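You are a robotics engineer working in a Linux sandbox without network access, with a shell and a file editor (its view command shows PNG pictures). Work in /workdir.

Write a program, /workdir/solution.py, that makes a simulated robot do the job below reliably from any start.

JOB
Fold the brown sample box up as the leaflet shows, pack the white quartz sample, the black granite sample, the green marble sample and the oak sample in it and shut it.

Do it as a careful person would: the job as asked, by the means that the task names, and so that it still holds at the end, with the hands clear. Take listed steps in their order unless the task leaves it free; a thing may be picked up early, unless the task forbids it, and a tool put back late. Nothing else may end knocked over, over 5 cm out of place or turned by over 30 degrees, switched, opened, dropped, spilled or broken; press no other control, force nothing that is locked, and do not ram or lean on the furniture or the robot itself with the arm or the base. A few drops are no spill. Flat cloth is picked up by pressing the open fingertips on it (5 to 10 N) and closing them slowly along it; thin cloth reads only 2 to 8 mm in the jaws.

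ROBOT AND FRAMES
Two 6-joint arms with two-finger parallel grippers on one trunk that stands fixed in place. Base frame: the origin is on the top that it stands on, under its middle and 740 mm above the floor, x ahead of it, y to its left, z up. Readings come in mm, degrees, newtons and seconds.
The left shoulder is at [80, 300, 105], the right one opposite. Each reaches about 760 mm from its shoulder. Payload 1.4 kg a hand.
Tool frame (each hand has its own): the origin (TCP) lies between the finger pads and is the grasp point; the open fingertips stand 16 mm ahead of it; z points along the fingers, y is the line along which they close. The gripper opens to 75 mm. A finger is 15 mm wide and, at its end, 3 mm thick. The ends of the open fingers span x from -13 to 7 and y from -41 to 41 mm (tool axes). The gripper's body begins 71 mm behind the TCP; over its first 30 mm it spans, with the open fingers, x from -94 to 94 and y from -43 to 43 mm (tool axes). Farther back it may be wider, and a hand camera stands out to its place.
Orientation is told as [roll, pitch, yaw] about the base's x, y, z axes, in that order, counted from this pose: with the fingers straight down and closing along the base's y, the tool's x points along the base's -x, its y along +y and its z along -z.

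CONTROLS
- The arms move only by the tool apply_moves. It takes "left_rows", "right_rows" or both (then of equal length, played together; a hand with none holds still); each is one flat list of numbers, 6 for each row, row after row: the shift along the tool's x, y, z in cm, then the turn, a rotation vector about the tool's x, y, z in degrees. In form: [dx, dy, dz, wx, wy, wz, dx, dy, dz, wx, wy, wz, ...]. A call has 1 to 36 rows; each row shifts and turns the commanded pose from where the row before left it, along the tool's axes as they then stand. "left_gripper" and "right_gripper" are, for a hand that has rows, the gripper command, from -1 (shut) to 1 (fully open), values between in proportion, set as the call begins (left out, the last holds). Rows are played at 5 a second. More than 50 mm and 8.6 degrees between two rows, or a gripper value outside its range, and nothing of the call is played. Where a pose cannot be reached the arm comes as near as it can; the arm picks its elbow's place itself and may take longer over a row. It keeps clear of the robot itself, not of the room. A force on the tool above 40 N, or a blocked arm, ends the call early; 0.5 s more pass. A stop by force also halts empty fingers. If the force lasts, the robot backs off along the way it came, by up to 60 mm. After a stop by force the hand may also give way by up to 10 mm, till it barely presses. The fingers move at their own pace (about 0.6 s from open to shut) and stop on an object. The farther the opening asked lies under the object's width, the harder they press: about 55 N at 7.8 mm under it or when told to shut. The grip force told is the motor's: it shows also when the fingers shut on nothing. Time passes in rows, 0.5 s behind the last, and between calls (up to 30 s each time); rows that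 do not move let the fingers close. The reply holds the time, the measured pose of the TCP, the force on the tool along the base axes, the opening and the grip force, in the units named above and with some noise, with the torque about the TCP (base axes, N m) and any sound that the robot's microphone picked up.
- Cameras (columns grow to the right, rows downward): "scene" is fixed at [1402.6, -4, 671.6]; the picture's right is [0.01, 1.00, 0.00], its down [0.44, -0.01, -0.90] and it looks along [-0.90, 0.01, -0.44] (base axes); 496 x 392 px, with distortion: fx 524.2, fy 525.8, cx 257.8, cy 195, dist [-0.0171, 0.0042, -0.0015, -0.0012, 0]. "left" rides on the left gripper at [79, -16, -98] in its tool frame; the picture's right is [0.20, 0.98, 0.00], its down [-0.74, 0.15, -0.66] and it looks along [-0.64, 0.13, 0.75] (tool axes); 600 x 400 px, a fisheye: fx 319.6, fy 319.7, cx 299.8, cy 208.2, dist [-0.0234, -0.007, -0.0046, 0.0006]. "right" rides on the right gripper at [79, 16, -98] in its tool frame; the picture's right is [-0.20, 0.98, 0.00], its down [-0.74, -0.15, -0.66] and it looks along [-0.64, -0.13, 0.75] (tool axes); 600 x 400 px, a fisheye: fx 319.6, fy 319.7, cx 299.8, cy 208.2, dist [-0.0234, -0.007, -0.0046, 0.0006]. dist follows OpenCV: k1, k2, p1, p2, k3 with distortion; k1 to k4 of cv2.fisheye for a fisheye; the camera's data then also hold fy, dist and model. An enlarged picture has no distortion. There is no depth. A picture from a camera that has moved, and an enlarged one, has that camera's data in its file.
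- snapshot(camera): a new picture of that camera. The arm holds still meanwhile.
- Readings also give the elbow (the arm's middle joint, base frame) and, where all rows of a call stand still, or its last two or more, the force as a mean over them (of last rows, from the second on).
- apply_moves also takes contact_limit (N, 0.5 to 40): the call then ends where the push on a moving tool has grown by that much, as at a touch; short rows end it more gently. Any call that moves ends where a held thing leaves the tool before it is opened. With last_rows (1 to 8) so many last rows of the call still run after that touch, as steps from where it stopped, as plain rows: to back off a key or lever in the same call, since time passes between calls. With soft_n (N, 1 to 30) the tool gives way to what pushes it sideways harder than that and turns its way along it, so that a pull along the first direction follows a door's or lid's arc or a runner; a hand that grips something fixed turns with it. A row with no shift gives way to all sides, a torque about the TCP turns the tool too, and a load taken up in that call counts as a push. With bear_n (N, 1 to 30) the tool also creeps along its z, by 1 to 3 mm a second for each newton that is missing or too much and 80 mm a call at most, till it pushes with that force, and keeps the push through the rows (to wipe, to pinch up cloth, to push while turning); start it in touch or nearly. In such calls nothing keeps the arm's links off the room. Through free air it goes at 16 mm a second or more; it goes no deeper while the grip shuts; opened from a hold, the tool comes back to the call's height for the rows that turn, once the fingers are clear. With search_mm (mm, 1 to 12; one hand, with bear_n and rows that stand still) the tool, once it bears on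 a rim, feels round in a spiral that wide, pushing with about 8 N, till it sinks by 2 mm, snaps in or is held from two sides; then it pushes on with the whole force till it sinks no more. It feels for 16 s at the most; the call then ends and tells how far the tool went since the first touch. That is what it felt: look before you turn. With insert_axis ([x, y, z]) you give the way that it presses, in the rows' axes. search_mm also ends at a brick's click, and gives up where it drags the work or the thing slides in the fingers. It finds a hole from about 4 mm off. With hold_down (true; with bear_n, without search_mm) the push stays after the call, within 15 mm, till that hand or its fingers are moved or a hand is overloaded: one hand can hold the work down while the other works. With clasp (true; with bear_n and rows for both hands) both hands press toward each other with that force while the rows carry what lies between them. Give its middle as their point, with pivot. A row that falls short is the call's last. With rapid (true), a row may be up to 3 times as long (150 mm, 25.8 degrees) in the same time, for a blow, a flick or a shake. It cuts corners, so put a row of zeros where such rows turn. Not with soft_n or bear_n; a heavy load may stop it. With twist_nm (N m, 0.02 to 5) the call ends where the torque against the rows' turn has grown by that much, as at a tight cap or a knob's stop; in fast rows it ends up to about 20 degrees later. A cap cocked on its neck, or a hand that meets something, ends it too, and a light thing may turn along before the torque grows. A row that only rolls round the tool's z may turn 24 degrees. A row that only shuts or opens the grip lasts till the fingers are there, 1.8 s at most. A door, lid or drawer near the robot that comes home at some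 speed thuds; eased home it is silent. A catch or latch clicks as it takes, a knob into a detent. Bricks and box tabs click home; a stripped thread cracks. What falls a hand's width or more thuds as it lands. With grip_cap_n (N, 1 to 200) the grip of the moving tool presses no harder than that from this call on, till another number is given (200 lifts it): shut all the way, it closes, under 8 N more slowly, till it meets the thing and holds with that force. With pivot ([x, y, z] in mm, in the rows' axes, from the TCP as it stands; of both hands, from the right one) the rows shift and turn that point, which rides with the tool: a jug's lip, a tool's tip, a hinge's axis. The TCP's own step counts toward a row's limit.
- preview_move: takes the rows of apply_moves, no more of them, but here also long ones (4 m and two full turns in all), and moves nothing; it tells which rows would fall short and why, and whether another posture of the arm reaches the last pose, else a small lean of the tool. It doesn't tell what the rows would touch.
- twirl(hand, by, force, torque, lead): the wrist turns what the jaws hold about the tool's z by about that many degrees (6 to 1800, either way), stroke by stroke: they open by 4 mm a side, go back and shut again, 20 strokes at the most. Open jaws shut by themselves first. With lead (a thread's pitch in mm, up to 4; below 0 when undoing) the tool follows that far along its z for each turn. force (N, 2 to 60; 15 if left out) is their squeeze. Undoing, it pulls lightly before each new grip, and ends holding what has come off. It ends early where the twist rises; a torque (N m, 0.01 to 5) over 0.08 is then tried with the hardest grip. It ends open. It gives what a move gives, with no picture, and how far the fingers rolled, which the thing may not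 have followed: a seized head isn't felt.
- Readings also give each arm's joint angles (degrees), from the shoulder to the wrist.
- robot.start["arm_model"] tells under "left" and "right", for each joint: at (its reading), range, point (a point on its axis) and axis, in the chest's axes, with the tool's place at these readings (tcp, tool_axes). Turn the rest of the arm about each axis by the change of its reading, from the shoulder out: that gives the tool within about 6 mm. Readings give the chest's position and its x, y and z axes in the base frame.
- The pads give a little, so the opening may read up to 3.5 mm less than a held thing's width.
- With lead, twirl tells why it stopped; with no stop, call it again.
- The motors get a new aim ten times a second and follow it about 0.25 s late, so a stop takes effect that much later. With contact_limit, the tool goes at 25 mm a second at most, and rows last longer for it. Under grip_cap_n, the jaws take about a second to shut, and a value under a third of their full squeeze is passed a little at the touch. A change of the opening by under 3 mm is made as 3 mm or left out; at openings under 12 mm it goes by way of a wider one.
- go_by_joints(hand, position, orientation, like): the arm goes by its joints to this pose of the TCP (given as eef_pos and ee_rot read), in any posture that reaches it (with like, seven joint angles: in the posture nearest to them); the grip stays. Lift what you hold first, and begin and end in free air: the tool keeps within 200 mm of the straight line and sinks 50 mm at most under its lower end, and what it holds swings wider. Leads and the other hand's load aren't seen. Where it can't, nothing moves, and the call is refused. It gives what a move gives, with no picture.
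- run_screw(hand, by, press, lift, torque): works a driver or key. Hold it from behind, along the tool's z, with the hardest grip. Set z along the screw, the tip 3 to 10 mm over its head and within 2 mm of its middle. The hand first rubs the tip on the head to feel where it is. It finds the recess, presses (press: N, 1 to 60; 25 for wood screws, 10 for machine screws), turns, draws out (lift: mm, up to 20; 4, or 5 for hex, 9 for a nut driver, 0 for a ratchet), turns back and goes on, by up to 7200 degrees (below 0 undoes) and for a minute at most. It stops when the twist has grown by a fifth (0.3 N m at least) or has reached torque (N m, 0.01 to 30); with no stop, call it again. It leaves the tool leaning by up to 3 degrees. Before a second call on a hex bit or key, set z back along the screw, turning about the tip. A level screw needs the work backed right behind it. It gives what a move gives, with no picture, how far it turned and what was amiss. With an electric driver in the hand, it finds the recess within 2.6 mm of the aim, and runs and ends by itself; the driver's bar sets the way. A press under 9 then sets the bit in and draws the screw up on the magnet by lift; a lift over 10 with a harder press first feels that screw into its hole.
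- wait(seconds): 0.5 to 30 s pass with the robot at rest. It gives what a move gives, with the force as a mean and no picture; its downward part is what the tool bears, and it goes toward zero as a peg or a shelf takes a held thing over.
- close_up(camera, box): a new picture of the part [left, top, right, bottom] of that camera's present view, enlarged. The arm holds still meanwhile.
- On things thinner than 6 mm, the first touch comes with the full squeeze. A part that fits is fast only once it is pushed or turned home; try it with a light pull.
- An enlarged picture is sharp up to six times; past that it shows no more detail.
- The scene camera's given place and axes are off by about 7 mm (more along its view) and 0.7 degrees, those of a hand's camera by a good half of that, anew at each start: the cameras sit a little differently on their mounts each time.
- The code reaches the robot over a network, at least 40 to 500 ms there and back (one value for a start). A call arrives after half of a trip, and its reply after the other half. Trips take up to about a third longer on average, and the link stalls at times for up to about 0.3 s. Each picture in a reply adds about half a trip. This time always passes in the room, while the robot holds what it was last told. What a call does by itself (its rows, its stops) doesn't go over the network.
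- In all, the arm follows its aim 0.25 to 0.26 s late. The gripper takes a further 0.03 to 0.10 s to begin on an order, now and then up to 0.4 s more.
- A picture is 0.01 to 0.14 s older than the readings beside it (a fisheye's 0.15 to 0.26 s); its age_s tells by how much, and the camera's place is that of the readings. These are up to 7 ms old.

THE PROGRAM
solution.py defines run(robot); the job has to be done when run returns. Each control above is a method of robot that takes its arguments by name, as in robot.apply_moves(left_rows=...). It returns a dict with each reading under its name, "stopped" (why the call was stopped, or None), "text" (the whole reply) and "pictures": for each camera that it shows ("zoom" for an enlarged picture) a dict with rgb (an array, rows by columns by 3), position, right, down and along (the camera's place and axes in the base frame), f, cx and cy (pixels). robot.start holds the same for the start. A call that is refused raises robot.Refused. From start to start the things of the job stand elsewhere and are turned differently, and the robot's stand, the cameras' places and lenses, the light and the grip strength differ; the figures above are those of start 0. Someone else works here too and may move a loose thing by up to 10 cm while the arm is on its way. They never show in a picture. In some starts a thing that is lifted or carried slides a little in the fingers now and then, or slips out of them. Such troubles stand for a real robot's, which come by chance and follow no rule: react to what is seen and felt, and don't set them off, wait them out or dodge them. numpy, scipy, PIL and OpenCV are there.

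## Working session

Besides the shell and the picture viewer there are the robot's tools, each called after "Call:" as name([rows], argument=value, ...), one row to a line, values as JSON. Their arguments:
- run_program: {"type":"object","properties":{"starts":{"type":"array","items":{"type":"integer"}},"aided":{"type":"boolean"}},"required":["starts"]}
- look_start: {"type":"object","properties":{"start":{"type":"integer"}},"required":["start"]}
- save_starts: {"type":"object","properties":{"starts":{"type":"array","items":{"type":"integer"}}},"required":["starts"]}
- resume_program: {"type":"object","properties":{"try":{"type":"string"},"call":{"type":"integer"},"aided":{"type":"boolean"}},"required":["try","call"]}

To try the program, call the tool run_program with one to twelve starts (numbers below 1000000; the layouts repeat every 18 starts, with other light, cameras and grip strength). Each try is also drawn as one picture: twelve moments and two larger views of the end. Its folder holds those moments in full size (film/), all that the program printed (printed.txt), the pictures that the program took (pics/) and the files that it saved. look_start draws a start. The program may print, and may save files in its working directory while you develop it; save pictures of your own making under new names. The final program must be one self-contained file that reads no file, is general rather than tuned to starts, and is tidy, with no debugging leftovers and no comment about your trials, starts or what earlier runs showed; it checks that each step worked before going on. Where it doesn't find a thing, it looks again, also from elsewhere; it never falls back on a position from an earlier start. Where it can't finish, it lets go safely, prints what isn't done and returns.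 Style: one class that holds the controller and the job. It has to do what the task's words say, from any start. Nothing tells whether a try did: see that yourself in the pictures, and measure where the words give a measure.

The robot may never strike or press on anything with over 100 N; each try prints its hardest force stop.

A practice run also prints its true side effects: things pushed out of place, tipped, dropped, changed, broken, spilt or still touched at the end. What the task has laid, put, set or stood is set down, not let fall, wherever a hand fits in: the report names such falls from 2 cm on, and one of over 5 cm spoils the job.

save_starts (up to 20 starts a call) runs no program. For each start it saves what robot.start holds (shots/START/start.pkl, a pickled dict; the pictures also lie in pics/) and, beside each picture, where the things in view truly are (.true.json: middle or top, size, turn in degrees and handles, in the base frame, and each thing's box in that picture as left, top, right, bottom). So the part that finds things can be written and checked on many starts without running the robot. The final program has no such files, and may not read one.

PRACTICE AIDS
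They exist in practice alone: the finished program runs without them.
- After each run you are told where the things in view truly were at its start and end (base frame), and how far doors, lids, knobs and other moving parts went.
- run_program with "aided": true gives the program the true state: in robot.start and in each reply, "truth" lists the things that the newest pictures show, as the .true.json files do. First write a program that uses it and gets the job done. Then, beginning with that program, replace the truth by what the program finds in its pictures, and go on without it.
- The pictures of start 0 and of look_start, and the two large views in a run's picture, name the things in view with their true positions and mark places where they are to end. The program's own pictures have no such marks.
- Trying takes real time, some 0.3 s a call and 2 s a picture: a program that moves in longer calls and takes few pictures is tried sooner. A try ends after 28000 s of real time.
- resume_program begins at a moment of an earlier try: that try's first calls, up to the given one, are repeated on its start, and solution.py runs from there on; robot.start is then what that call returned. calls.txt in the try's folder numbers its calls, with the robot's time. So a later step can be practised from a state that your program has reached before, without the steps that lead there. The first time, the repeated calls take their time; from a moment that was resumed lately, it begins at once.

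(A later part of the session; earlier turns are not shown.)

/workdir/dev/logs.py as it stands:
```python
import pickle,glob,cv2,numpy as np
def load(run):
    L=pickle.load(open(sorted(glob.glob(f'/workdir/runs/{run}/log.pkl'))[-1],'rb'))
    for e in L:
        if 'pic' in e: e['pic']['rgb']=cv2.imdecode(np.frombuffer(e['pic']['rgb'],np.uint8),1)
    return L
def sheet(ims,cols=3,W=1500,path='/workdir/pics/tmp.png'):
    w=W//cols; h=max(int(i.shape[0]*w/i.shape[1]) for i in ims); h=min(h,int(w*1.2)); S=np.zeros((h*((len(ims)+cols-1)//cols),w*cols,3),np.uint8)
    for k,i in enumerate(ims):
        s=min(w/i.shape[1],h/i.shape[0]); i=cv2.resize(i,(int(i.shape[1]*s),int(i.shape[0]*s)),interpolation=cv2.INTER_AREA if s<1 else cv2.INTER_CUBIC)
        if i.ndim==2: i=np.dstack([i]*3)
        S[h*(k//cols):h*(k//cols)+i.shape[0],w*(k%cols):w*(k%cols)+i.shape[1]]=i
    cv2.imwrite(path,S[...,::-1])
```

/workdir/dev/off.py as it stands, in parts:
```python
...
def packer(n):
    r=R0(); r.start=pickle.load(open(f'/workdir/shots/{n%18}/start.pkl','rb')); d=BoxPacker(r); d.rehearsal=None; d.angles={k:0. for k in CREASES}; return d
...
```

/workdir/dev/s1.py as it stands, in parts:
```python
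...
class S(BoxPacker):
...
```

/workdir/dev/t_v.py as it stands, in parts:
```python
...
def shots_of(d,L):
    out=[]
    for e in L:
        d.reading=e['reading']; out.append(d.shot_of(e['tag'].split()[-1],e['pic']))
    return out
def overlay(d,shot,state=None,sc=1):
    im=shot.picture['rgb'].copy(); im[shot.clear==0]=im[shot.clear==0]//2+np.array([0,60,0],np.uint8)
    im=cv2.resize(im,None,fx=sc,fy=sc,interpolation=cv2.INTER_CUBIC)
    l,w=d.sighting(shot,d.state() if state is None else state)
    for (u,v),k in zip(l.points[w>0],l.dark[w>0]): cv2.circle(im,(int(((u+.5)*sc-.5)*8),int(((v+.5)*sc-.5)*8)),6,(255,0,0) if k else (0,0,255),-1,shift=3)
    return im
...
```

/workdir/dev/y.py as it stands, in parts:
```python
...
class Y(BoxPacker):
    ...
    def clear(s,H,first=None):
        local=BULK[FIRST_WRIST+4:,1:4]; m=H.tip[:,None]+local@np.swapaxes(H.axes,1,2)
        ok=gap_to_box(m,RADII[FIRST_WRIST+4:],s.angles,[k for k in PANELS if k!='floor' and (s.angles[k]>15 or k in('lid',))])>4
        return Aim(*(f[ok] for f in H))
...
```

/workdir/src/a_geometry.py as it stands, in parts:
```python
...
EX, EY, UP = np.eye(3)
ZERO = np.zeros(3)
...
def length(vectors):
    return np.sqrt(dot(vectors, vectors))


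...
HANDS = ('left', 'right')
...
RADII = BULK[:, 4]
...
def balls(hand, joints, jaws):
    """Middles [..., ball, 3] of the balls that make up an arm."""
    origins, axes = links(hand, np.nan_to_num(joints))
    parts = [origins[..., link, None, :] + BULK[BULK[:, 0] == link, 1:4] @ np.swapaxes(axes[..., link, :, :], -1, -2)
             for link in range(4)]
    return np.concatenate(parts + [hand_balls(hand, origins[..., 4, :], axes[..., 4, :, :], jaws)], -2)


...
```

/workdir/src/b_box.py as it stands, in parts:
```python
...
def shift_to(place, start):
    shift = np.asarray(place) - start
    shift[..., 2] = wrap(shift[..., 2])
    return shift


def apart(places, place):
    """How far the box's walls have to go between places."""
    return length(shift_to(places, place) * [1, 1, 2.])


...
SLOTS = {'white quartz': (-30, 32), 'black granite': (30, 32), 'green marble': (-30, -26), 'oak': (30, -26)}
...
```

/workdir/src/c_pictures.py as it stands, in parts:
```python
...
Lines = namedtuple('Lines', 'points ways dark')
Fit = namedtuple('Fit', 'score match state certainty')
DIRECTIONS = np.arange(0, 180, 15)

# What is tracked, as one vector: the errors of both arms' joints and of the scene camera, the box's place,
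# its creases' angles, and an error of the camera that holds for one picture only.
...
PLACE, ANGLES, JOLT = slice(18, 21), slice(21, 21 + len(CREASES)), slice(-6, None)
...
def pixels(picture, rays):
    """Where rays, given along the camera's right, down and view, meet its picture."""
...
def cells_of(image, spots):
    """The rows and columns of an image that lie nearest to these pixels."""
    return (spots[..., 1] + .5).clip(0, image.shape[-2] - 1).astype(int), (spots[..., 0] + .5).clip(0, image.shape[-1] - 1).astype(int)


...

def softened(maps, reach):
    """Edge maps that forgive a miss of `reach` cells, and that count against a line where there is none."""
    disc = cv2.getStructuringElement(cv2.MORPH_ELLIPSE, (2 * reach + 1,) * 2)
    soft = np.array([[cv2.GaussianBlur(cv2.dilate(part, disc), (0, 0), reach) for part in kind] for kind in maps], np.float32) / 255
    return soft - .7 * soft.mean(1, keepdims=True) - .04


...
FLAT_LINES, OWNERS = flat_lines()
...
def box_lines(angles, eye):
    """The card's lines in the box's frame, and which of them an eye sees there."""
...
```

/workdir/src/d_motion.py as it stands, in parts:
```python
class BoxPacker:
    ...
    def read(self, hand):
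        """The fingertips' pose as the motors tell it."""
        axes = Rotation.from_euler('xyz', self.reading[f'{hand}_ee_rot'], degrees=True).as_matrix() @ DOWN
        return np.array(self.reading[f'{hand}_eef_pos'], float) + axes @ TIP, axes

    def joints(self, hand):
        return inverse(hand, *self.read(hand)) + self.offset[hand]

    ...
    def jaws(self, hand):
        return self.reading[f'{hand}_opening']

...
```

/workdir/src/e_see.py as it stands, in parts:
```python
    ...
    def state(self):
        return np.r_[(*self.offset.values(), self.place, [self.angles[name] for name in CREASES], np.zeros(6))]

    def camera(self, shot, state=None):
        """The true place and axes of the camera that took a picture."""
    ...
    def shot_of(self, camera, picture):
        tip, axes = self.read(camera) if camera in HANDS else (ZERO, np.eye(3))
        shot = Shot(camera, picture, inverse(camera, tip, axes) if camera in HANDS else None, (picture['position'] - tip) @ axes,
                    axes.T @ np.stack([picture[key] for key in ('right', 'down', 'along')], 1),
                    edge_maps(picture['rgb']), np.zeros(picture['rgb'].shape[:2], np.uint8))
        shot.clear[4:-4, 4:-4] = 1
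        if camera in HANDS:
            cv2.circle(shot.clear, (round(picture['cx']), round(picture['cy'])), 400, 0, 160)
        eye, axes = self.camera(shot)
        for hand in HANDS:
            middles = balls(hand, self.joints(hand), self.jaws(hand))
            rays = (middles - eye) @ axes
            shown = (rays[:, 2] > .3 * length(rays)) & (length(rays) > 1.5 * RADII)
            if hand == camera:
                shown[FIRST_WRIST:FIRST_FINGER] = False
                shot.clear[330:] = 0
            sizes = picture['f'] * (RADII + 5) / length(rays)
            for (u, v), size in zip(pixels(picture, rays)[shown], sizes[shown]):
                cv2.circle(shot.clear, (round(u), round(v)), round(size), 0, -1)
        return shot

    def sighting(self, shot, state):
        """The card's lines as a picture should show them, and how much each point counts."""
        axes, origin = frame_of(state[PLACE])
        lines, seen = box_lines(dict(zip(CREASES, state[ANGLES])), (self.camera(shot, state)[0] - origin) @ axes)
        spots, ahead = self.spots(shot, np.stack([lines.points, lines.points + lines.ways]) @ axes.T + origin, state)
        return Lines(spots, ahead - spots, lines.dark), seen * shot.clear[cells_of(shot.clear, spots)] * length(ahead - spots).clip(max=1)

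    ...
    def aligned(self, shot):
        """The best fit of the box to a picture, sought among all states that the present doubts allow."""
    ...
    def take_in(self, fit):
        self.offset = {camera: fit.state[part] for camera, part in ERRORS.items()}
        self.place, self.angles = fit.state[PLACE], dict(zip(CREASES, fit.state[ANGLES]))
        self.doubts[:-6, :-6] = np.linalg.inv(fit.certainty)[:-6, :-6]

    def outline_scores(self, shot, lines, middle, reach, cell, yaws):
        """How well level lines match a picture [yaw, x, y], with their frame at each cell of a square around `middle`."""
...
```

View /workdir/pics/tmp.png

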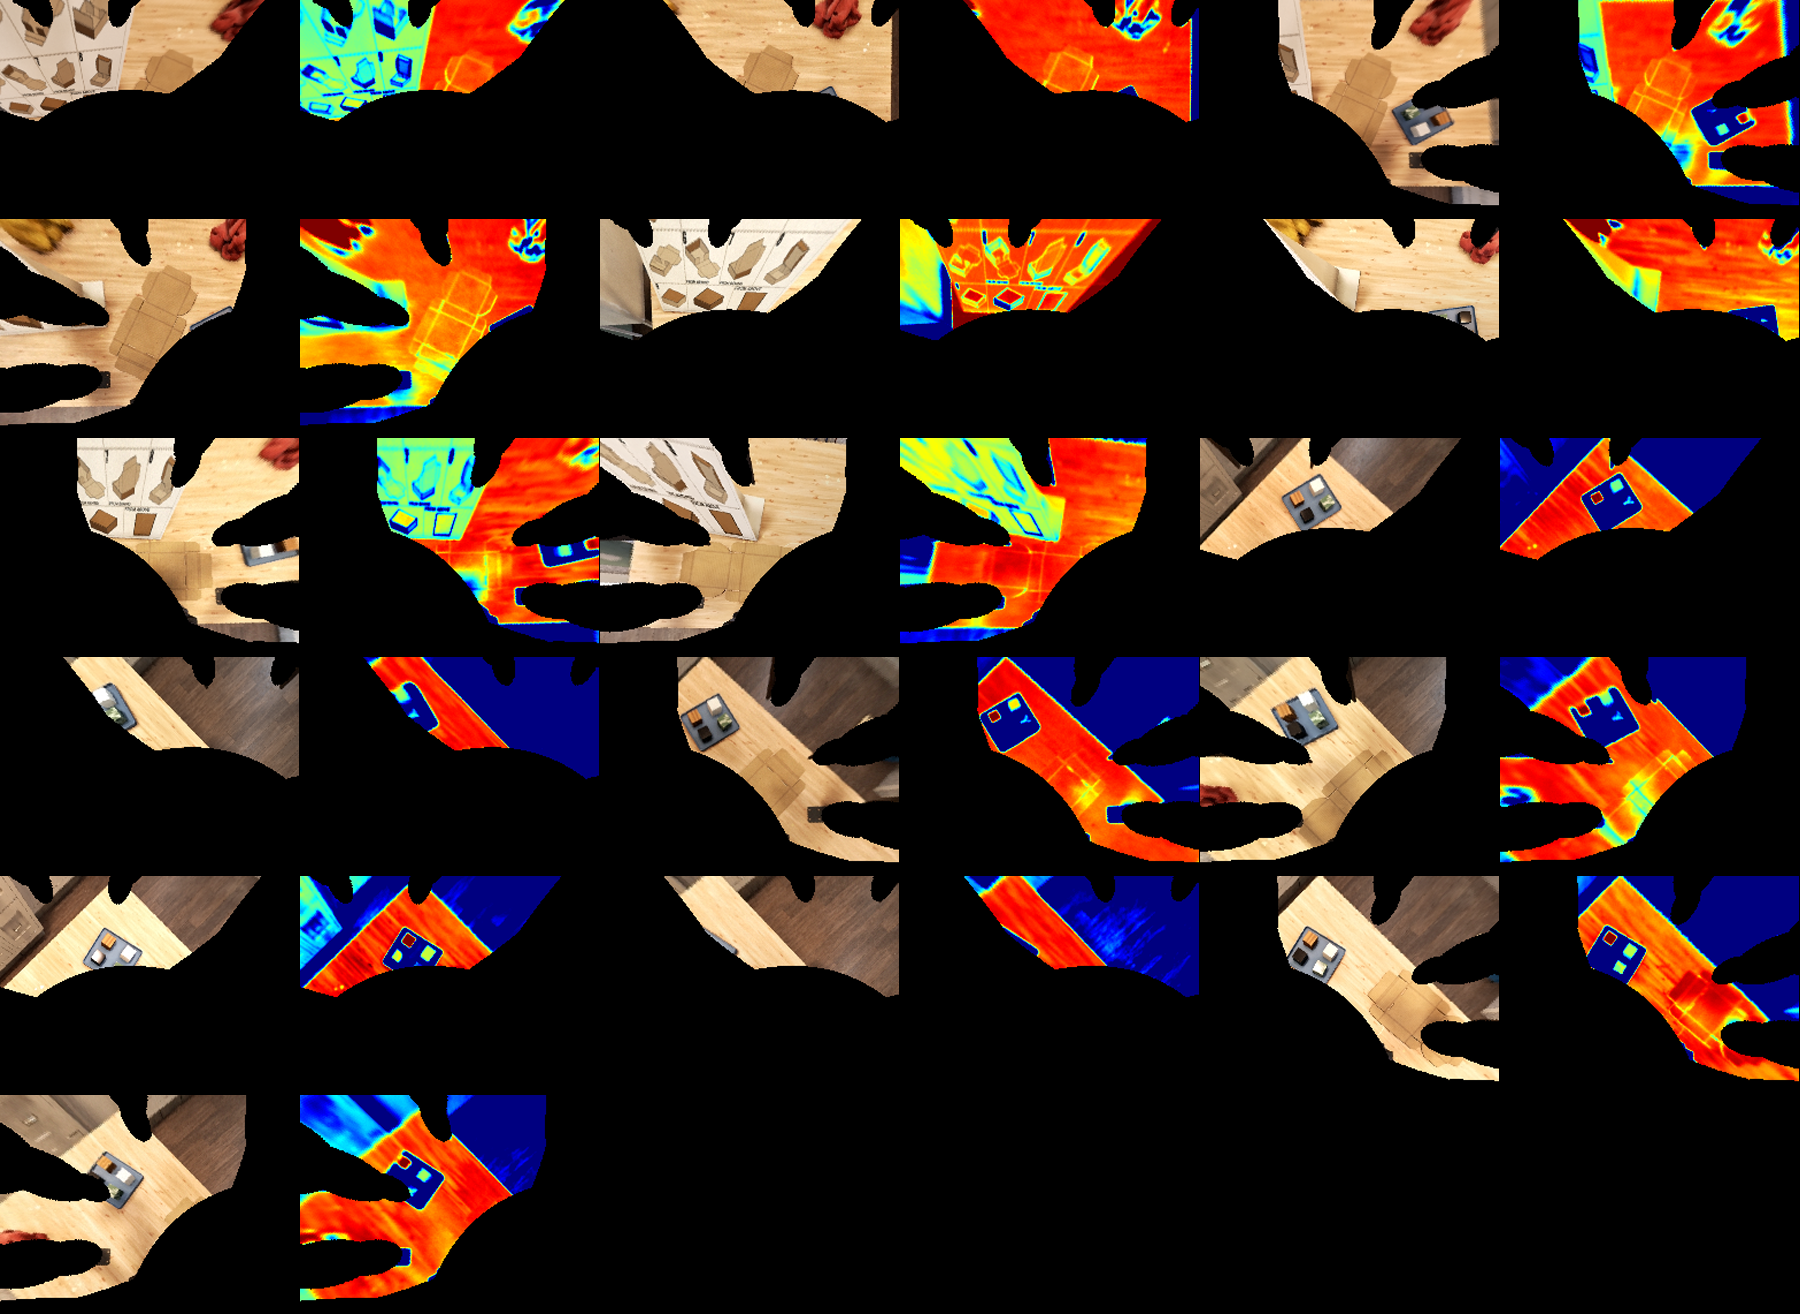

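```bash
cd /workdir; python3 - <<'E'
s=open('/workdir/src/c_pictures.py').read()
s=s.replace('''    soft = np.array([[cv2.GaussianBlur(cv2.dilate(part, disc), (0, 0), reach) for part in kind] for kind in maps], np.float32) / 255
    return soft - .7 * soft.mean(1, keepdims=True) - .04
''','''    soft = np.array([[cv2.GaussianBlur(cv2.dilate(part, disc), (0, 0), reach) for part in kind] for kind in maps], np.float32) / 255
    return soft - A1 * soft.mean(1, keepdims=True) - A2 * ndimage.uniform_filter(soft, (1, 1, A4 * reach + 1, A4 * reach + 1)) - A3
''')
s=s.replace('''def softened(''','''def tints(picture):
    """For each pixel: its warmth, which is alike for wood and card in any light, its red over blue and over green."""
    red, green, blue = np.log(np.moveaxis(cv2.GaussianBlur(picture['rgb'], (0, 0), 2), -1, 0) + np.float32(12))
    return (4 * red + green - 2 * blue) / 3 - 5.8, red - blue, red - green


def softened(''')
s+="A1,A2,A3,A4=.7,0,.04,12\n"
open('/workdir/src/c_pictures.py','w').write(s)
E
cat > dev/t_w.py <<'E'
exec(open('/workdir/dev/t_v.py').read().split("if __name__")[0])
yaws=np.arange(-180,180,3.); G=np.stack(np.meshgrid(yaws,250+5*np.arange(-80,81),5*np.arange(-80,81),indexing='ij'),-1)[...,[1,2,0]]
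for n in eval('['+sys.argv[1]+']'):
    d=packer(n); L=load(f'060_start{n}'); S=shots_of(d,L[:5]); b=L[0]['things']['box']; tp=np.array([*b['centre'][:2],b['yaw']])
    lines,seen=box_lines(d.angles,None); m=FLAT_LINES.points[:,2]>1; lines=Lines(*(f[m] for f in lines)); far=apart(G,tp)>90; near=apart(G,tp)<45
    M=[]
    for s in S:
        W,rb,rg=tints(s.picture); wood=((W>-.25)|((rb>.62)&(W>-.6)))&(rg<.45)
        wood=cv2.erode(cv2.morphologyEx(wood.astype(np.uint8),cv2.MORPH_CLOSE,np.ones((9,9))),np.ones((9,9))); M.append(s._replace(clear=s.clear*wood))
    for A1,A2,A3,A4 in ((.7,0,.04,12),(0,1,0,12),(.3,.8,0,12),(0,1,.02,8),(0,1,.02,20),(.5,.5,.02,12)):
        sc=[ndimage.maximum_filter(d.outline_scores(s,lines,(250,0),400,5,yaws),(3,9,9),mode='wrap') for s in M]; tot=sum(sc); sq=sum(x.clip(0)**2 for x in sc)**.5
        print(n,(A1,A2,A3,A4),' '.join('%4.1f/%4.1f'%(x[near].max(),x[far].max()) for x in sc),'| sum %.2f sq %.2f'%(tot[near].max()/tot[far].max(),sq[near].max()/sq[far].max()),flush=True)
E
OMP_NUM_THREADS=1 python3 dev/t_w.py 0,3,5 > /tmp/a.txt 2>&1 & OMP_NUM_THREADS=1 python3 dev/t_w.py 7,9,13; wait; cat /tmp/a.txt
```

```text
7 (0.7, 0, 0.04, 12) 42.4/39.7  0.1/16.1  1.1/12.5 43.0/36.4  7.2/12.6 | sum 1.19 sq 1.24
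7 (0, 1, 0, 12) 31.9/26.1  0.0/ 8.2  1.7/ 7.6 37.1/29.8  8.0/ 9.1 | sum 1.24 sq 1.31
7 (0.3, 0.8, 0, 12) 23.4/18.2  0.0/ 5.2  1.0/ 5.9 30.3/23.5  6.2/ 5.0 | sum 1.32 sq 1.35
7 (0, 1, 0.02, 8) 21.6/16.1  0.0/ 3.8  1.1/ 4.9 25.9/19.8  5.8/ 4.9 | sum 1.33 sq 1.36
7 (0, 1, 0.02, 20) 32.5/27.0  0.0/ 6.5  1.7/ 7.3 38.2/28.2  8.4/ 6.5 | sum 1.42 sq 1.46
7 (0.5, 0.5, 0.02, 12) 25.8/21.6  0.0/ 6.7  0.8/ 6.5 31.3/24.5  5.7/ 4.8 | sum 1.32 sq 1.34
9 (0.7, 0, 0.04, 12) 42.8/32.7  3.8/ 7.7 20.6/16.4 25.4/22.2 47.3/34.1 | sum 1.27 sq 1.32
9 (0, 1, 0, 12) 36.1/27.1  3.2/ 3.4 20.3/15.0 16.6/15.9 42.8/32.2 | sum 1.30 sq 1.36
9 (0.3, 0.8, 0, 12) 24.3/16.5  2.6/ 2.6 17.0/12.2 12.8/13.3 36.1/26.9 | sum 1.31 sq 1.37
9 (0, 1, 0.02, 8) 21.0/15.6  2.2/ 2.4 14.3/ 9.8 10.1/10.3 29.3/21.8 | sum 1.34 sq 1.40
9 (0, 1, 0.02, 20) 37.9/23.0  2.8/ 2.8 19.3/13.4 15.1/14.4 42.7/30.3 | sum 1.44 sq 1.51
9 (0.5, 0.5, 0.02, 12) 25.6/17.4  2.7/ 3.0 16.7/12.0 14.3/14.1 36.4/26.6 | sum 1.32 sq 1.38
13 (0.7, 0, 0.04, 12) 53.6/43.4  2.5/17.4  1.9/14.8 29.1/24.3 27.2/28.1 | sum 1.17 sq 1.19
13 (0, 1, 0, 12) 48.0/39.5  2.0/ 8.0  0.9/11.7 27.3/22.3 20.6/24.3 | sum 1.11 sq 1.14
13 (0.3, 0.8, 0, 12) 39.9/32.4  1.1/ 5.5  0.7/ 7.7 21.9/17.5 17.0/20.2 | sum 1.13 sq 1.16
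13 (0, 1, 0.02, 8) 34.0/27.6  1.0/ 6.1  0.5/ 6.0 17.9/14.5 13.0/16.1 | sum 1.12 sq 1.16
13 (0, 1, 0.02, 20) 45.0/34.9  2.2/ 6.9  0.9/ 8.1 24.7/19.1 19.3/22.4 | sum 1.17 sq 1.20
13 (0.5, 0.5, 0.02, 12) 40.7/32.6  1.3/ 6.6  0.9/ 7.3 21.7/17.3 18.3/20.1 | sum 1.15 sq 1.18
0 (0.7, 0, 0.04, 12) 44.6/34.8  1.2/ 8.0  2.5/ 5.6 24.0/20.3 33.0/26.5 | sum 1.29 sq 1.28
0 (0, 1, 0, 12) 38.1/29.7  1.1/ 3.3  2.2/ 3.0 24.4/19.2 27.6/24.3 | sum 1.24 sq 1.24
0 (0.3, 0.8, 0, 12) 28.1/21.1  0.5/ 2.4  1.4/ 1.9 19.7/15.1 22.9/19.8 | sum 1.28 sq 1.27
0 (0, 1, 0.02, 8) 25.0/19.3  0.5/ 1.8  1.4/ 1.5 17.5/13.5 19.4/17.0 | sum 1.26 sq 1.25
0 (0, 1, 0.02, 20) 41.8/30.7  0.7/ 2.6  1.6/ 1.9 23.9/18.5 28.2/24.3 | sum 1.30 sq 1.29
0 (0.5, 0.5, 0.02, 12) 29.5/22.0  0.5/ 3.3  1.3/ 2.5 18.9/14.1 23.8/19.8 | sum 1.32 sq 1.30
3 (0.7, 0, 0.04, 12) 39.8/36.1  4.8/ 9.2  9.0/ 9.7 42.9/38.6 27.7/23.6 | sum 1.14 sq 1.13
3 (0, 1, 0, 12) 29.1/29.5  3.6/ 4.4  6.9/ 5.8 37.1/31.4 25.2/20.2 | sum 1.14 sq 1.12
3 (0.3, 0.8, 0, 12) 21.9/22.9  2.7/ 2.7  5.5/ 4.4 30.2/25.3 20.3/16.0 | sum 1.15 sq 1.13
3 (0, 1, 0.02, 8) 18.4/19.0  2.8/ 2.9  5.1/ 4.0 26.1/21.3 18.3/14.0 | sum 1.18 sq 1.15
3 (0, 1, 0.02, 20) 29.5/30.4  3.2/ 3.2  6.8/ 5.3 38.4/31.6 25.3/20.2 | sum 1.17 sq 1.14
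3 (0.5, 0.5, 0.02, 12) 24.2/24.1  2.9/ 2.9  5.5/ 5.1 31.3/26.7 20.5/16.0 | sum 1.15 sq 1.13
5 (0.7, 0, 0.04, 12) 21.2/21.0 13.2/10.9 17.8/20.3 29.8/23.0 55.4/40.2 | sum 1.43 sq 1.36
5 (0, 1, 0, 12) 16.1/15.4 13.0/ 9.5 16.4/14.6 30.5/25.1 46.8/32.6 | sum 1.47 sq 1.39
5 (0.3, 0.8, 0, 12) 11.0/ 9.9 10.7/ 7.5 13.3/10.9 24.8/20.6 38.1/26.1 | sum 1.49 sq 1.41
5 (0, 1, 0.02, 8)  9.5/ 8.5  9.0/ 6.1 11.7/ 8.9 20.9/17.4 31.5/21.3 | sum 1.53 sq 1.43
5 (0, 1, 0.02, 20) 17.9/15.4 14.7/11.0 18.1/13.1 31.6/23.8 48.6/32.0 | sum 1.60 sq 1.50
5 (0.5, 0.5, 0.02, 12) 12.1/11.1 10.5/ 7.5 13.4/11.8 23.8/19.2 39.5/27.4 | sum 1.49 sq 1.42
```

```bash
cd /workdir; python3 - <<'E'
s=open('/workdir/src/c_pictures.py').read()
s=s.replace("    return soft - A1 * soft.mean(1, keepdims=True) - A2 * ndimage.uniform_filter(soft, (1, 1, A4 * reach + 1, A4 * reach + 1)) - A3\n","    return soft - ndimage.uniform_filter(soft, (1, 1, 20 * reach + 1, 20 * reach + 1)) - .02\n").replace("A1,A2,A3,A4=.7,0,.04,12\n","")
s+='''

def mount_error(shots, jaws):
    """The shift of a hand's camera that puts the open fingertips where these pictures show them."""
    shot, grey = shots[0], np.max([shot.picture['rgb'] for shot in shots], 0).mean(-1)

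    def spots(points, shift=ZERO):
        return pixels(shot.picture, (points - shot.eye - shift) @ shot.axes)

    tips, shown = np.array([(10, side * (jaws / 2 + 1.5), .5) for side in (-1, 1)]), []
    for tip in tips:
        patch = tip + np.arange(-36, 26, .25)[:, None, None] * UP + np.arange(-18, 18, .25)[:, None] * EY
        view = ndimage.gaussian_filter(ndimage.map_coordinates(grey, spots(patch).T[::-1], order=1).T, 1)
        finger, behind = np.percentile(view[:20], 8), np.median(view[-40:])
        labels = ndimage.label(view < (finger + behind) / 2)[0]
        part = labels == np.bincount(labels[:5].ravel(), labels[:5].ravel() > 0).argmax()
        end = np.flatnonzero(part.sum(1) >= 6).max(initial=0)
        if behind < 1.7 * finger or not 40 < end < len(view) - 8 or part[end - 12].sum() > 40:
            return None
        shown.append(spots(patch[end, part[end - 5]].mean(0)))
    return optimize.least_squares(lambda shift: np.r_[(spots(tips, shift) - shown).ravel() / .6, shift / 3], ZERO).x
'''
open('/workdir/src/c_pictures.py','w').write(s)
E
cat > dev/t_w.py <<'E'
exec(open('/workdir/dev/t_v.py').read().split("if __name__")[0])
for n in eval('['+sys.argv[1]+']'):
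    d=packer(n); L=load(f'060_start{n}'); S=shots_of(d,L); b=L[0]['things']['box']; tp=np.array([*b['centre'][:2],b['yaw']],float)
    for h in HANDS:
        m=[mount_error([s for s in S if s.camera==h][k:],75.2) for k in (0,2,3)]; print(n,h,m); d.mount[h]=m[0]
    d.place=tp+[12,-10,2]; ims=[]
    for k in [5,8,6,9,0,7,10,3,4]:
        if k>=len(S): continue
        s=S[k]; t=time.time(); f=d.aligned(s); 
        if f.match>.1: d.take_in(f)
        print('  ',L[k]['tag'],'score %.0f match %.2f'%(f.score,f.match),'place err',shift_to(d.place,tp),'jolt',f.state[JOLT],d.offset[s.camera],'%.1fs'%(time.time()-t)); ims.append(overlay(d,s,f.state))
    print('  sd',np.sqrt(np.diag(d.doubts))[:21]); sheet(ims,3,1800,f'/workdir/pics/tmp{n}.png')
E
OMP_NUM_THREADS=1 python3 dev/t_w.py 0,3,5 > /tmp/a.txt 2>&1 & OMP_NUM_THREADS=1 python3 dev/t_w.py 7,9,13; wait; cat /tmp/a.txt
```

```text
7 left [array([ 9.5, -2.2, -2.7]), array([ 9.1, -2.7, -2.6]), array([ 9.7, -2. , -3.1])]
0 left [array([-1.9, -7.3,  2.2]), array([-2.4, -6.7,  2. ]), array([-2.1, -7.1,  2.2])]
0 right [array([-4. ,  1.7,  4.4]), array([-4.8,  2.4,  4.4]), array([-5.2,  2.1,  4.1])]
   view left score 67 match 0.33 place err [2.4 1.5 1.9] jolt [ 0. -0. -0.  0. -0.  0.] [ 0.3  0.2 -0.1 -0.6  0.3 -0. ] 0.3s
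   view right score 98 match 0.39 place err [-2.2 -0.1  0.5] jolt [ 0.  0.  0. -0. -0.  0.] [-0.2  0.2  0.1  0.6 -1.5 -1.4] 0.2s
   view left score 91 match 0.39 place err [-0.9  0.1 -0.8] jolt [-0.1  0.3  0.   0.2 -0.1  0. ] [-0.6  0.3 -0.2 -0.5  0.6  1.8] 0.2s
   view right score 77 match 0.39 place err [ 1.5 -0.7  0.7] jolt [-0.9 -0.1  0.2 -0.   0.4  0.2] [-0.7  0.2 -0.1  0.8 -1.2 -2.2] 0.2s
   scene score 132 match 0.56 place err [ 2.8 -0.4  0.1] jolt [0. 0. 0. 0. 0. 0.] [-5.  -1.5 -1.2 -0.4 -0.5  0.5] 0.2s
   view left score 115 match 0.38 place err [ 4.1 -0.2 -0.1] jolt [-0.8 -0.1 -0.5  0.3  0.3 -0. ] [ 0.3  0.7 -0.7 -0.4  0.3  2. ] 0.3s
   view right score 83 match 0.33 place err [ 0.4 -4.2 -0.2] jolt [ 0.2  0.2 -0.5 -0.3  0.1  0.2] [-1.   0.   0.2  1.1 -1.1 -1.7] 0.3s
   survey left score 48 match 0.35 place err [-0.1 -3.8 -0.2] jolt [-0.2 -0.1 -0.1 -0.   0.1 -0.1] [-0.5  1.1 -1.2 -0.4  0.2  1.4] 0.2s
   survey right score 77 match 0.47 place err [ 0.1 -3.6 -0.2] jolt [ 0.1 -0.1  0.1  0.  -0.  -0.1] [-0.9  0.1  0.2  1.1 -1.1 -1.6] 0.3s
  sd [0.4 0.4 0.5 0.3 0.2 0.5 0.4 0.4 0.5 0.3 0.2 0.6 4.1 5.9 5.7 0.2 0.2 0.3 2.1 1.4 0.4]
3 left [array([ 0.1, -4. ,  1.5]), array([ 1.1, -4.1,  1.4]), array([ 0.3, -4. ,  1.3])]
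3 right [array([-0.7, -2.5, -1.7]), array([-0.7, -2.9, -1.5]), array([-0.3, -2.4, -1.5])]
   view left score 132 match 0.47 place err [5.3 0.4 2.5] jolt [ 0. -0. -0. -0.  0. -0.] [ 0.1  0.6  0.2 -0.6 -0.2 -0.1] 0.3s
   view right score 88 match 0.40 place err [ 1.6 -1.1  2. ] jolt [ 0.  0.  0.  0.  0. -0.] [-0.1 -0.  -0.2 -0.3  0.7  0. ] 0.3s
   view left score 89 match 0.42 place err [ 1.7 -1.1  1.7] jolt [-0.  0.  0. -0.  0. -0.] [-0.1  0.5  0.2 -0.6 -0.5  0.4] 0.3s
   view right score 90 match 0.40 place err [2.1 1.  1.1] jolt [-0.5 -0.2 -0.4 -0.   0.2  0.1] [-0.   0.2 -0.2 -0.4  1.   0.8] 0.2s
   scene score 144 match 0.55 place err [0.9 0.  0.7] jolt [0. 0. 0. 0. 0. 0.] [ 4.5  5.6 -3.  -0.8  0.6 -0.2] 0.2s
   view left score 57 match 0.39 place err [-0.2 -0.   0.9] jolt [-0.1  0.3 -0.5  0.2  0.1 -0. ] [-0.1  0.3  0.5 -0.6 -0.8  1.1] 0.2s
   view right score 116 match 0.42 place err [1.  3.2 0.7] jolt [ 0.3 -0.8  0.1  0.  -0.2 -0.1] [ 0.3  0.1 -0.1 -0.6  1.   1.6] 0.2s
   survey left score 93 match 0.45 place err [1.8 1.7 0.6] jolt [ 0.1 -0.5  0.4 -0.6 -0.1 -0.1] [ 0.4  0.1  0.8 -0.7 -1.3  1.8] 0.3s
   survey right score 45 match 0.35 place err [0.6 1.9 0.5] jolt [-0.2 -0.2 -0.1 -0.3  0.2  0. ] [ 0.1  0.1 -0.1 -0.4  0.9  1.6] 0.2s
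  sd [0.2 0.3 0.5 0.4 0.3 0.4 0.4 0.4 0.3 0.2 0.3 0.4 4.9 3.2 4.4 0.2 0.2 0.3 1.7 1.4 0.3]
5 left [array([ 4. ,  1.6, -4.7]), array([ 4.6,  1.3, -5. ]), array([ 3.7,  1.2, -4.7])]
5 right [array([-0.5,  1.2,  4.1]), array([0.2, 1. , 4.2]), array([0.5, 1.5, 3.7])]
   view left score 70 match 0.38 place err [5.8 1.2 1. ] jolt [ 0. -0. -0.  0. -0.  0.] [ 0.   0.2 -0.1 -1.1  1.3 -0.5] 0.3s
   view right score 151 match 0.46 place err [-0.2 -3.  -0.1] jolt [ 0.   0.   0.  -0.1  0.   0. ] [-0.4  0.4  0.   0.6 -0.9 -0.5] 0.5s
   view left score 93 match 0.37 place err [-1.6 -2.9  0.7] jolt [ 0.1  0.1 -0.1  0.1 -0.   0.2] [-1.4  0.1  0.1 -1.   1.5 -1.9] 0.5s
   view right score 81 match 0.40 place err [-3.7 -2.2 -0.4] jolt [-0.4 -0.3 -0.4 -0.2  0.2  0. ] [ 0.2  0.4  0.1  0.9 -1.   0.3] 0.3s
   scene score 59 match 0.46 place err [-3.6 -2.1 -0.3] jolt [0. 0. 0. 0. 0. 0.] [-0.2 -1.2  0.6  0.2  0.2 -0.2] 0.3s
   view left score 122 match 0.38 place err [-5.  -3.   0.1] jolt [-1.  -0.1 -0.2 -0.1  0.2 -0.2] [-2.2 -0.2  0.4 -0.9  1.6 -2. ] 0.3s
   view right score 69 match 0.40 place err [-5.3 -1.9 -0.1] jolt [ 0.4  0.   0.4  0.  -0.3  0.1] [ 0.4  0.3  0.2  0.9 -1.   0.2] 0.2s
   survey left score 61 match 0.38 place err [-4.5 -2.3 -0.2] jolt [-0.  -0.2  0.2 -0.2 -0.2 -0.2] [-2.1 -0.3  0.5 -0.9  1.6 -1.6] 0.3s
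   survey right score 124 match 0.47 place err [-4. -2. -0.] jolt [-0.2  0.1  0.1  0.1  0.   0.2] [ 0.1  0.3  0.1  0.8 -0.9 -0.1] 0.3s
  sd [0.4 0.4 0.5 0.3 0.3 0.5 0.4 0.4 0.5 0.3 0.3 0.6 6.1 5.7 5.5 0.2 0.2 0.3 2.1 1.9 0.4]Traceback (most recent call last):
  File "/workdir/dev/t_w.py", line 5, in <module>
    m=[mount_error([s for s in S if s.camera==h][k:],75.2) for k in (0,2,3)]; print(n,h,m); d.mount[h]=m[0]
       ~~~~~~~~~~~^^^^^^^^^^^^^^^^^^^^^^^^^^^^^^^^^^^^^^^^
  File "src", line 568, in mount_error
IndexError: list index out of range
```

View /workdir/pics/tmp0.png

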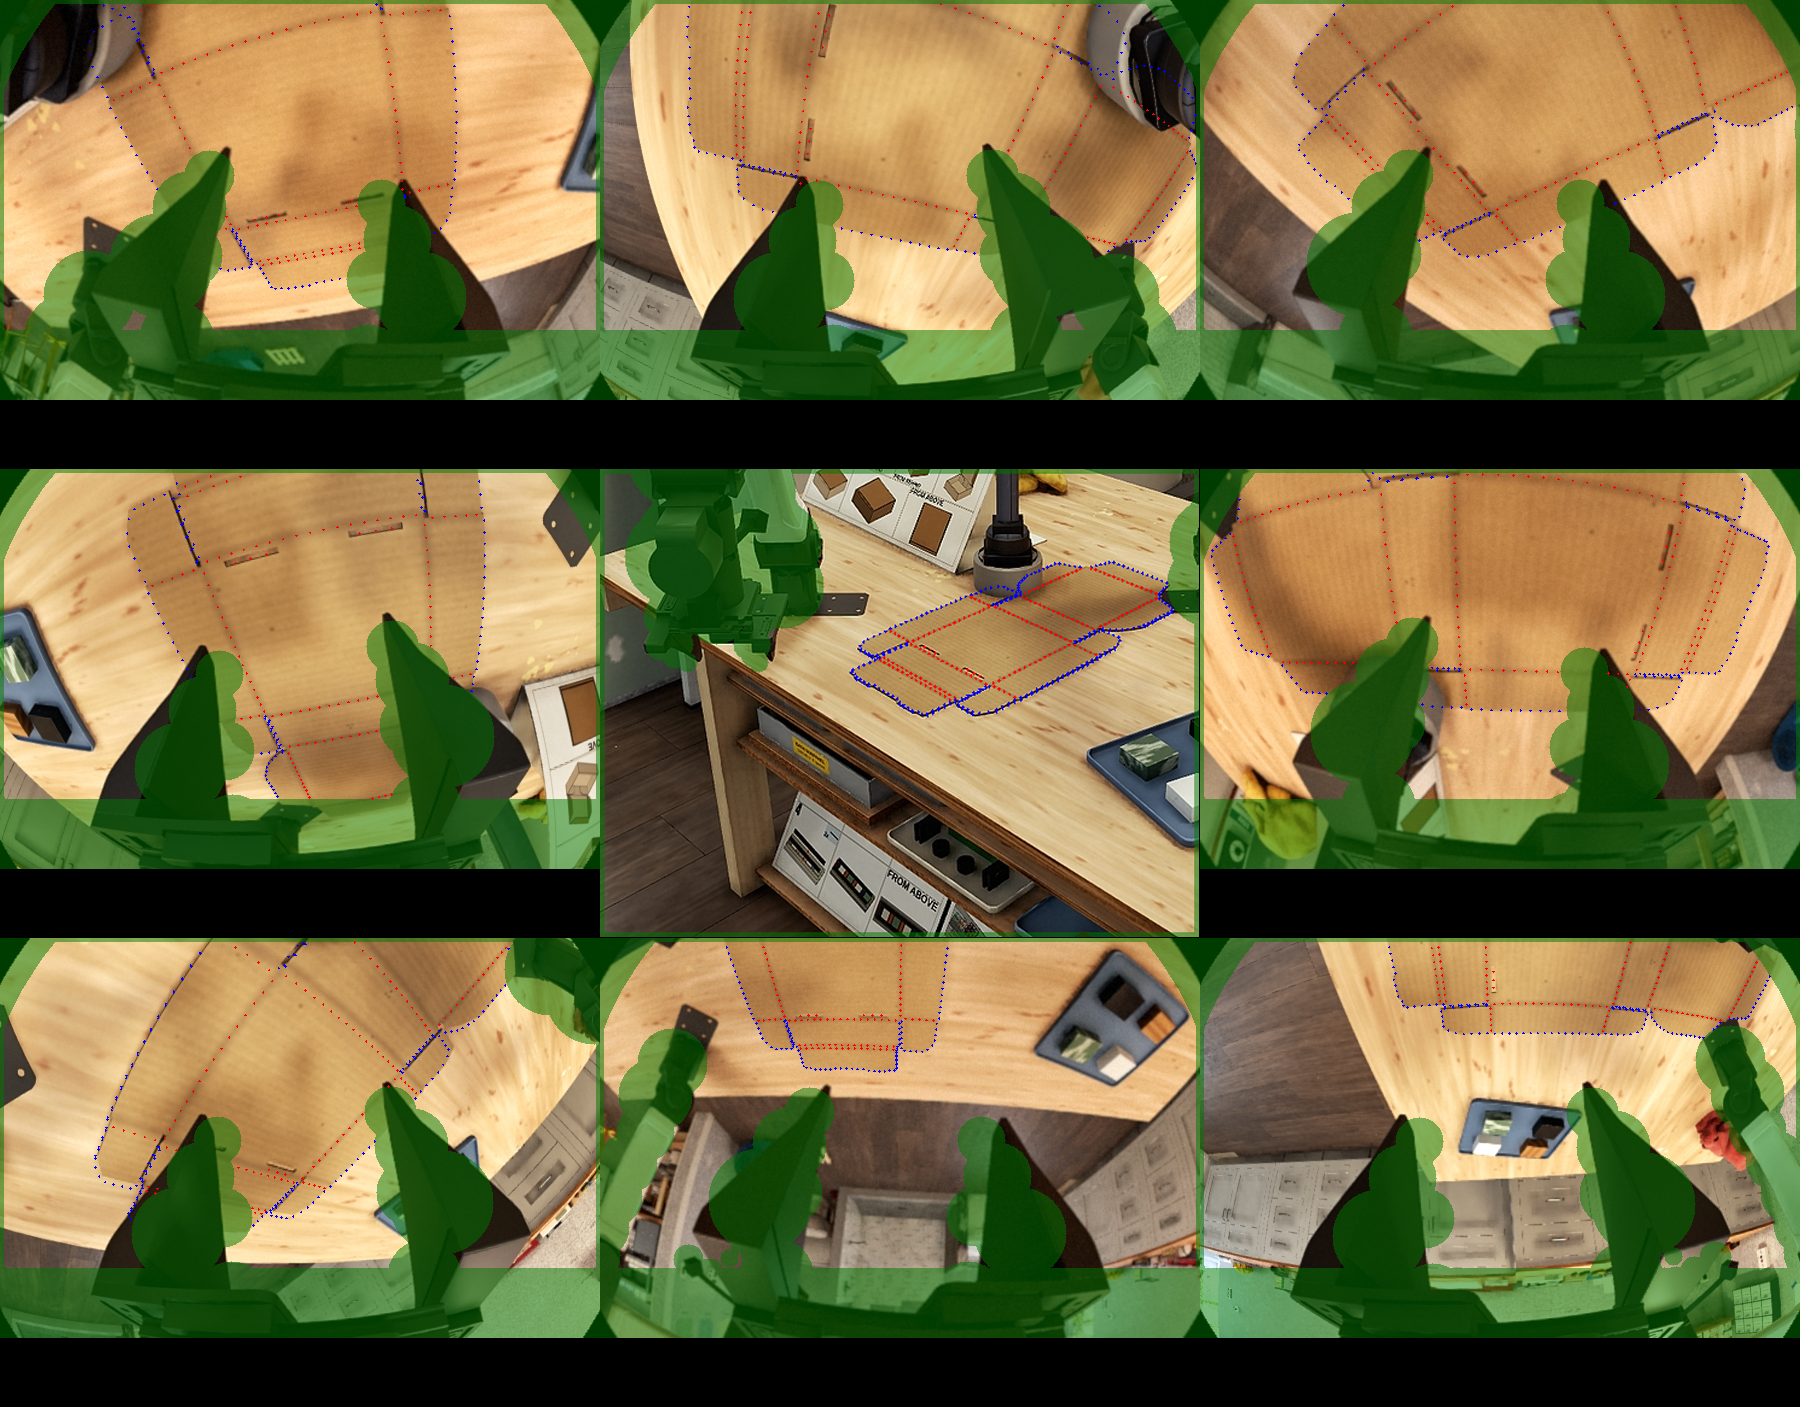

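```bash
cd /workdir; python3 - <<'E'
s=open('/workdir/src/e_see.py').read()
i=s.index("        shot.clear[4:-4, 4:-4] = 1"); j=s.index("    def sighting")
s=s[:i]+'''        shot.clear[4:-4, 4:-4] = 1
        if camera in HANDS:
            cv2.circle(shot.clear, (round(picture['cx']), round(picture['cy'])), 400, 0, 160)
            shot.clear[335:] = 0
            for side in (1, -1):
                corners = (FINGER + self.jaws(camera) / 2 * EY) * [1, side, 1]
                cv2.fillConvexPoly(shot.clear, cv2.convexHull(pixels(picture, (corners - shot.eye) @ shot.axes).astype(np.int32)), 0)
        eye, axes = self.camera(shot)
        for hand in set(HANDS) - {camera}:
            rays = (balls(hand, self.joints(hand), self.jaws(hand)) - eye) @ axes
            for ray, radius in zip(rays, RADII):
                if ray[2] > .3 * length(ray):
                    cv2.circle(shot.clear, pixels(picture, ray).astype(int).tolist(), int(picture['f'] * (radius + 5) / length(ray)), 0, -1)
        return shot

'''+s[j:]
open('/workdir/src/e_see.py','w').write(s)
s=open('/workdir/src/c_pictures.py').read()
s=s.replace("DIRECTIONS = np.arange(0, 180, 15)\n","DIRECTIONS = np.arange(0, 180, 15)\nFINGER = np.array([(14, -4, 4), (14, 7, 4), (-12, -4, 4), (14, -4, -70), (14, 28, -62), (-95, -4, -62), (-95, 15, -62)])\n")
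open('/workdir/src/c_pictures.py','w').write(s)
E
cat > dev/t_w.py <<'E'
exec(open('/workdir/dev/t_v.py').read().split("if __name__")[0])
import json
ims=[]
for n in range(18):
    d=packer(n); T=_truth(n)
    for h in HANDS:
        pic=d.reading['pictures'][h]; s=d.shot_of(h,pic)
        names=[k for k in SLOTS if k+' sample' in T]
        tr=[T[k+' sample'] for k in names]
        if not tr: continue
        P=np.array([[*t['centre'][:2],24] for t in tr]); sp=d.spots(s,P)
        if s.clear[cells_of(s.clear,sp)].sum()>=3:
            c=sp.mean(0).astype(int); im=pic['rgb'].copy(); im[s.clear==0]//=2; ims.append(im)
print(len(ims), [k for k in T])
sheet(ims[:12],4,1800)
E
python3 dev/t_w.py
```

```text
10 ['brown sample box', 'white quartz sample', 'brown sample box inside', 'black granite sample', 'green marble sample', 'oak sample', 'brown sample box left back ear', 'brown sample box left side', 'brown sample box left lid wing', 'brown sample box back wall', 'blue sample tray', 'brown sample box left front ear', 'brown sample box lid', 'red t-shirt', 'brown sample box front wall', 'brown sample box right back ear']
```

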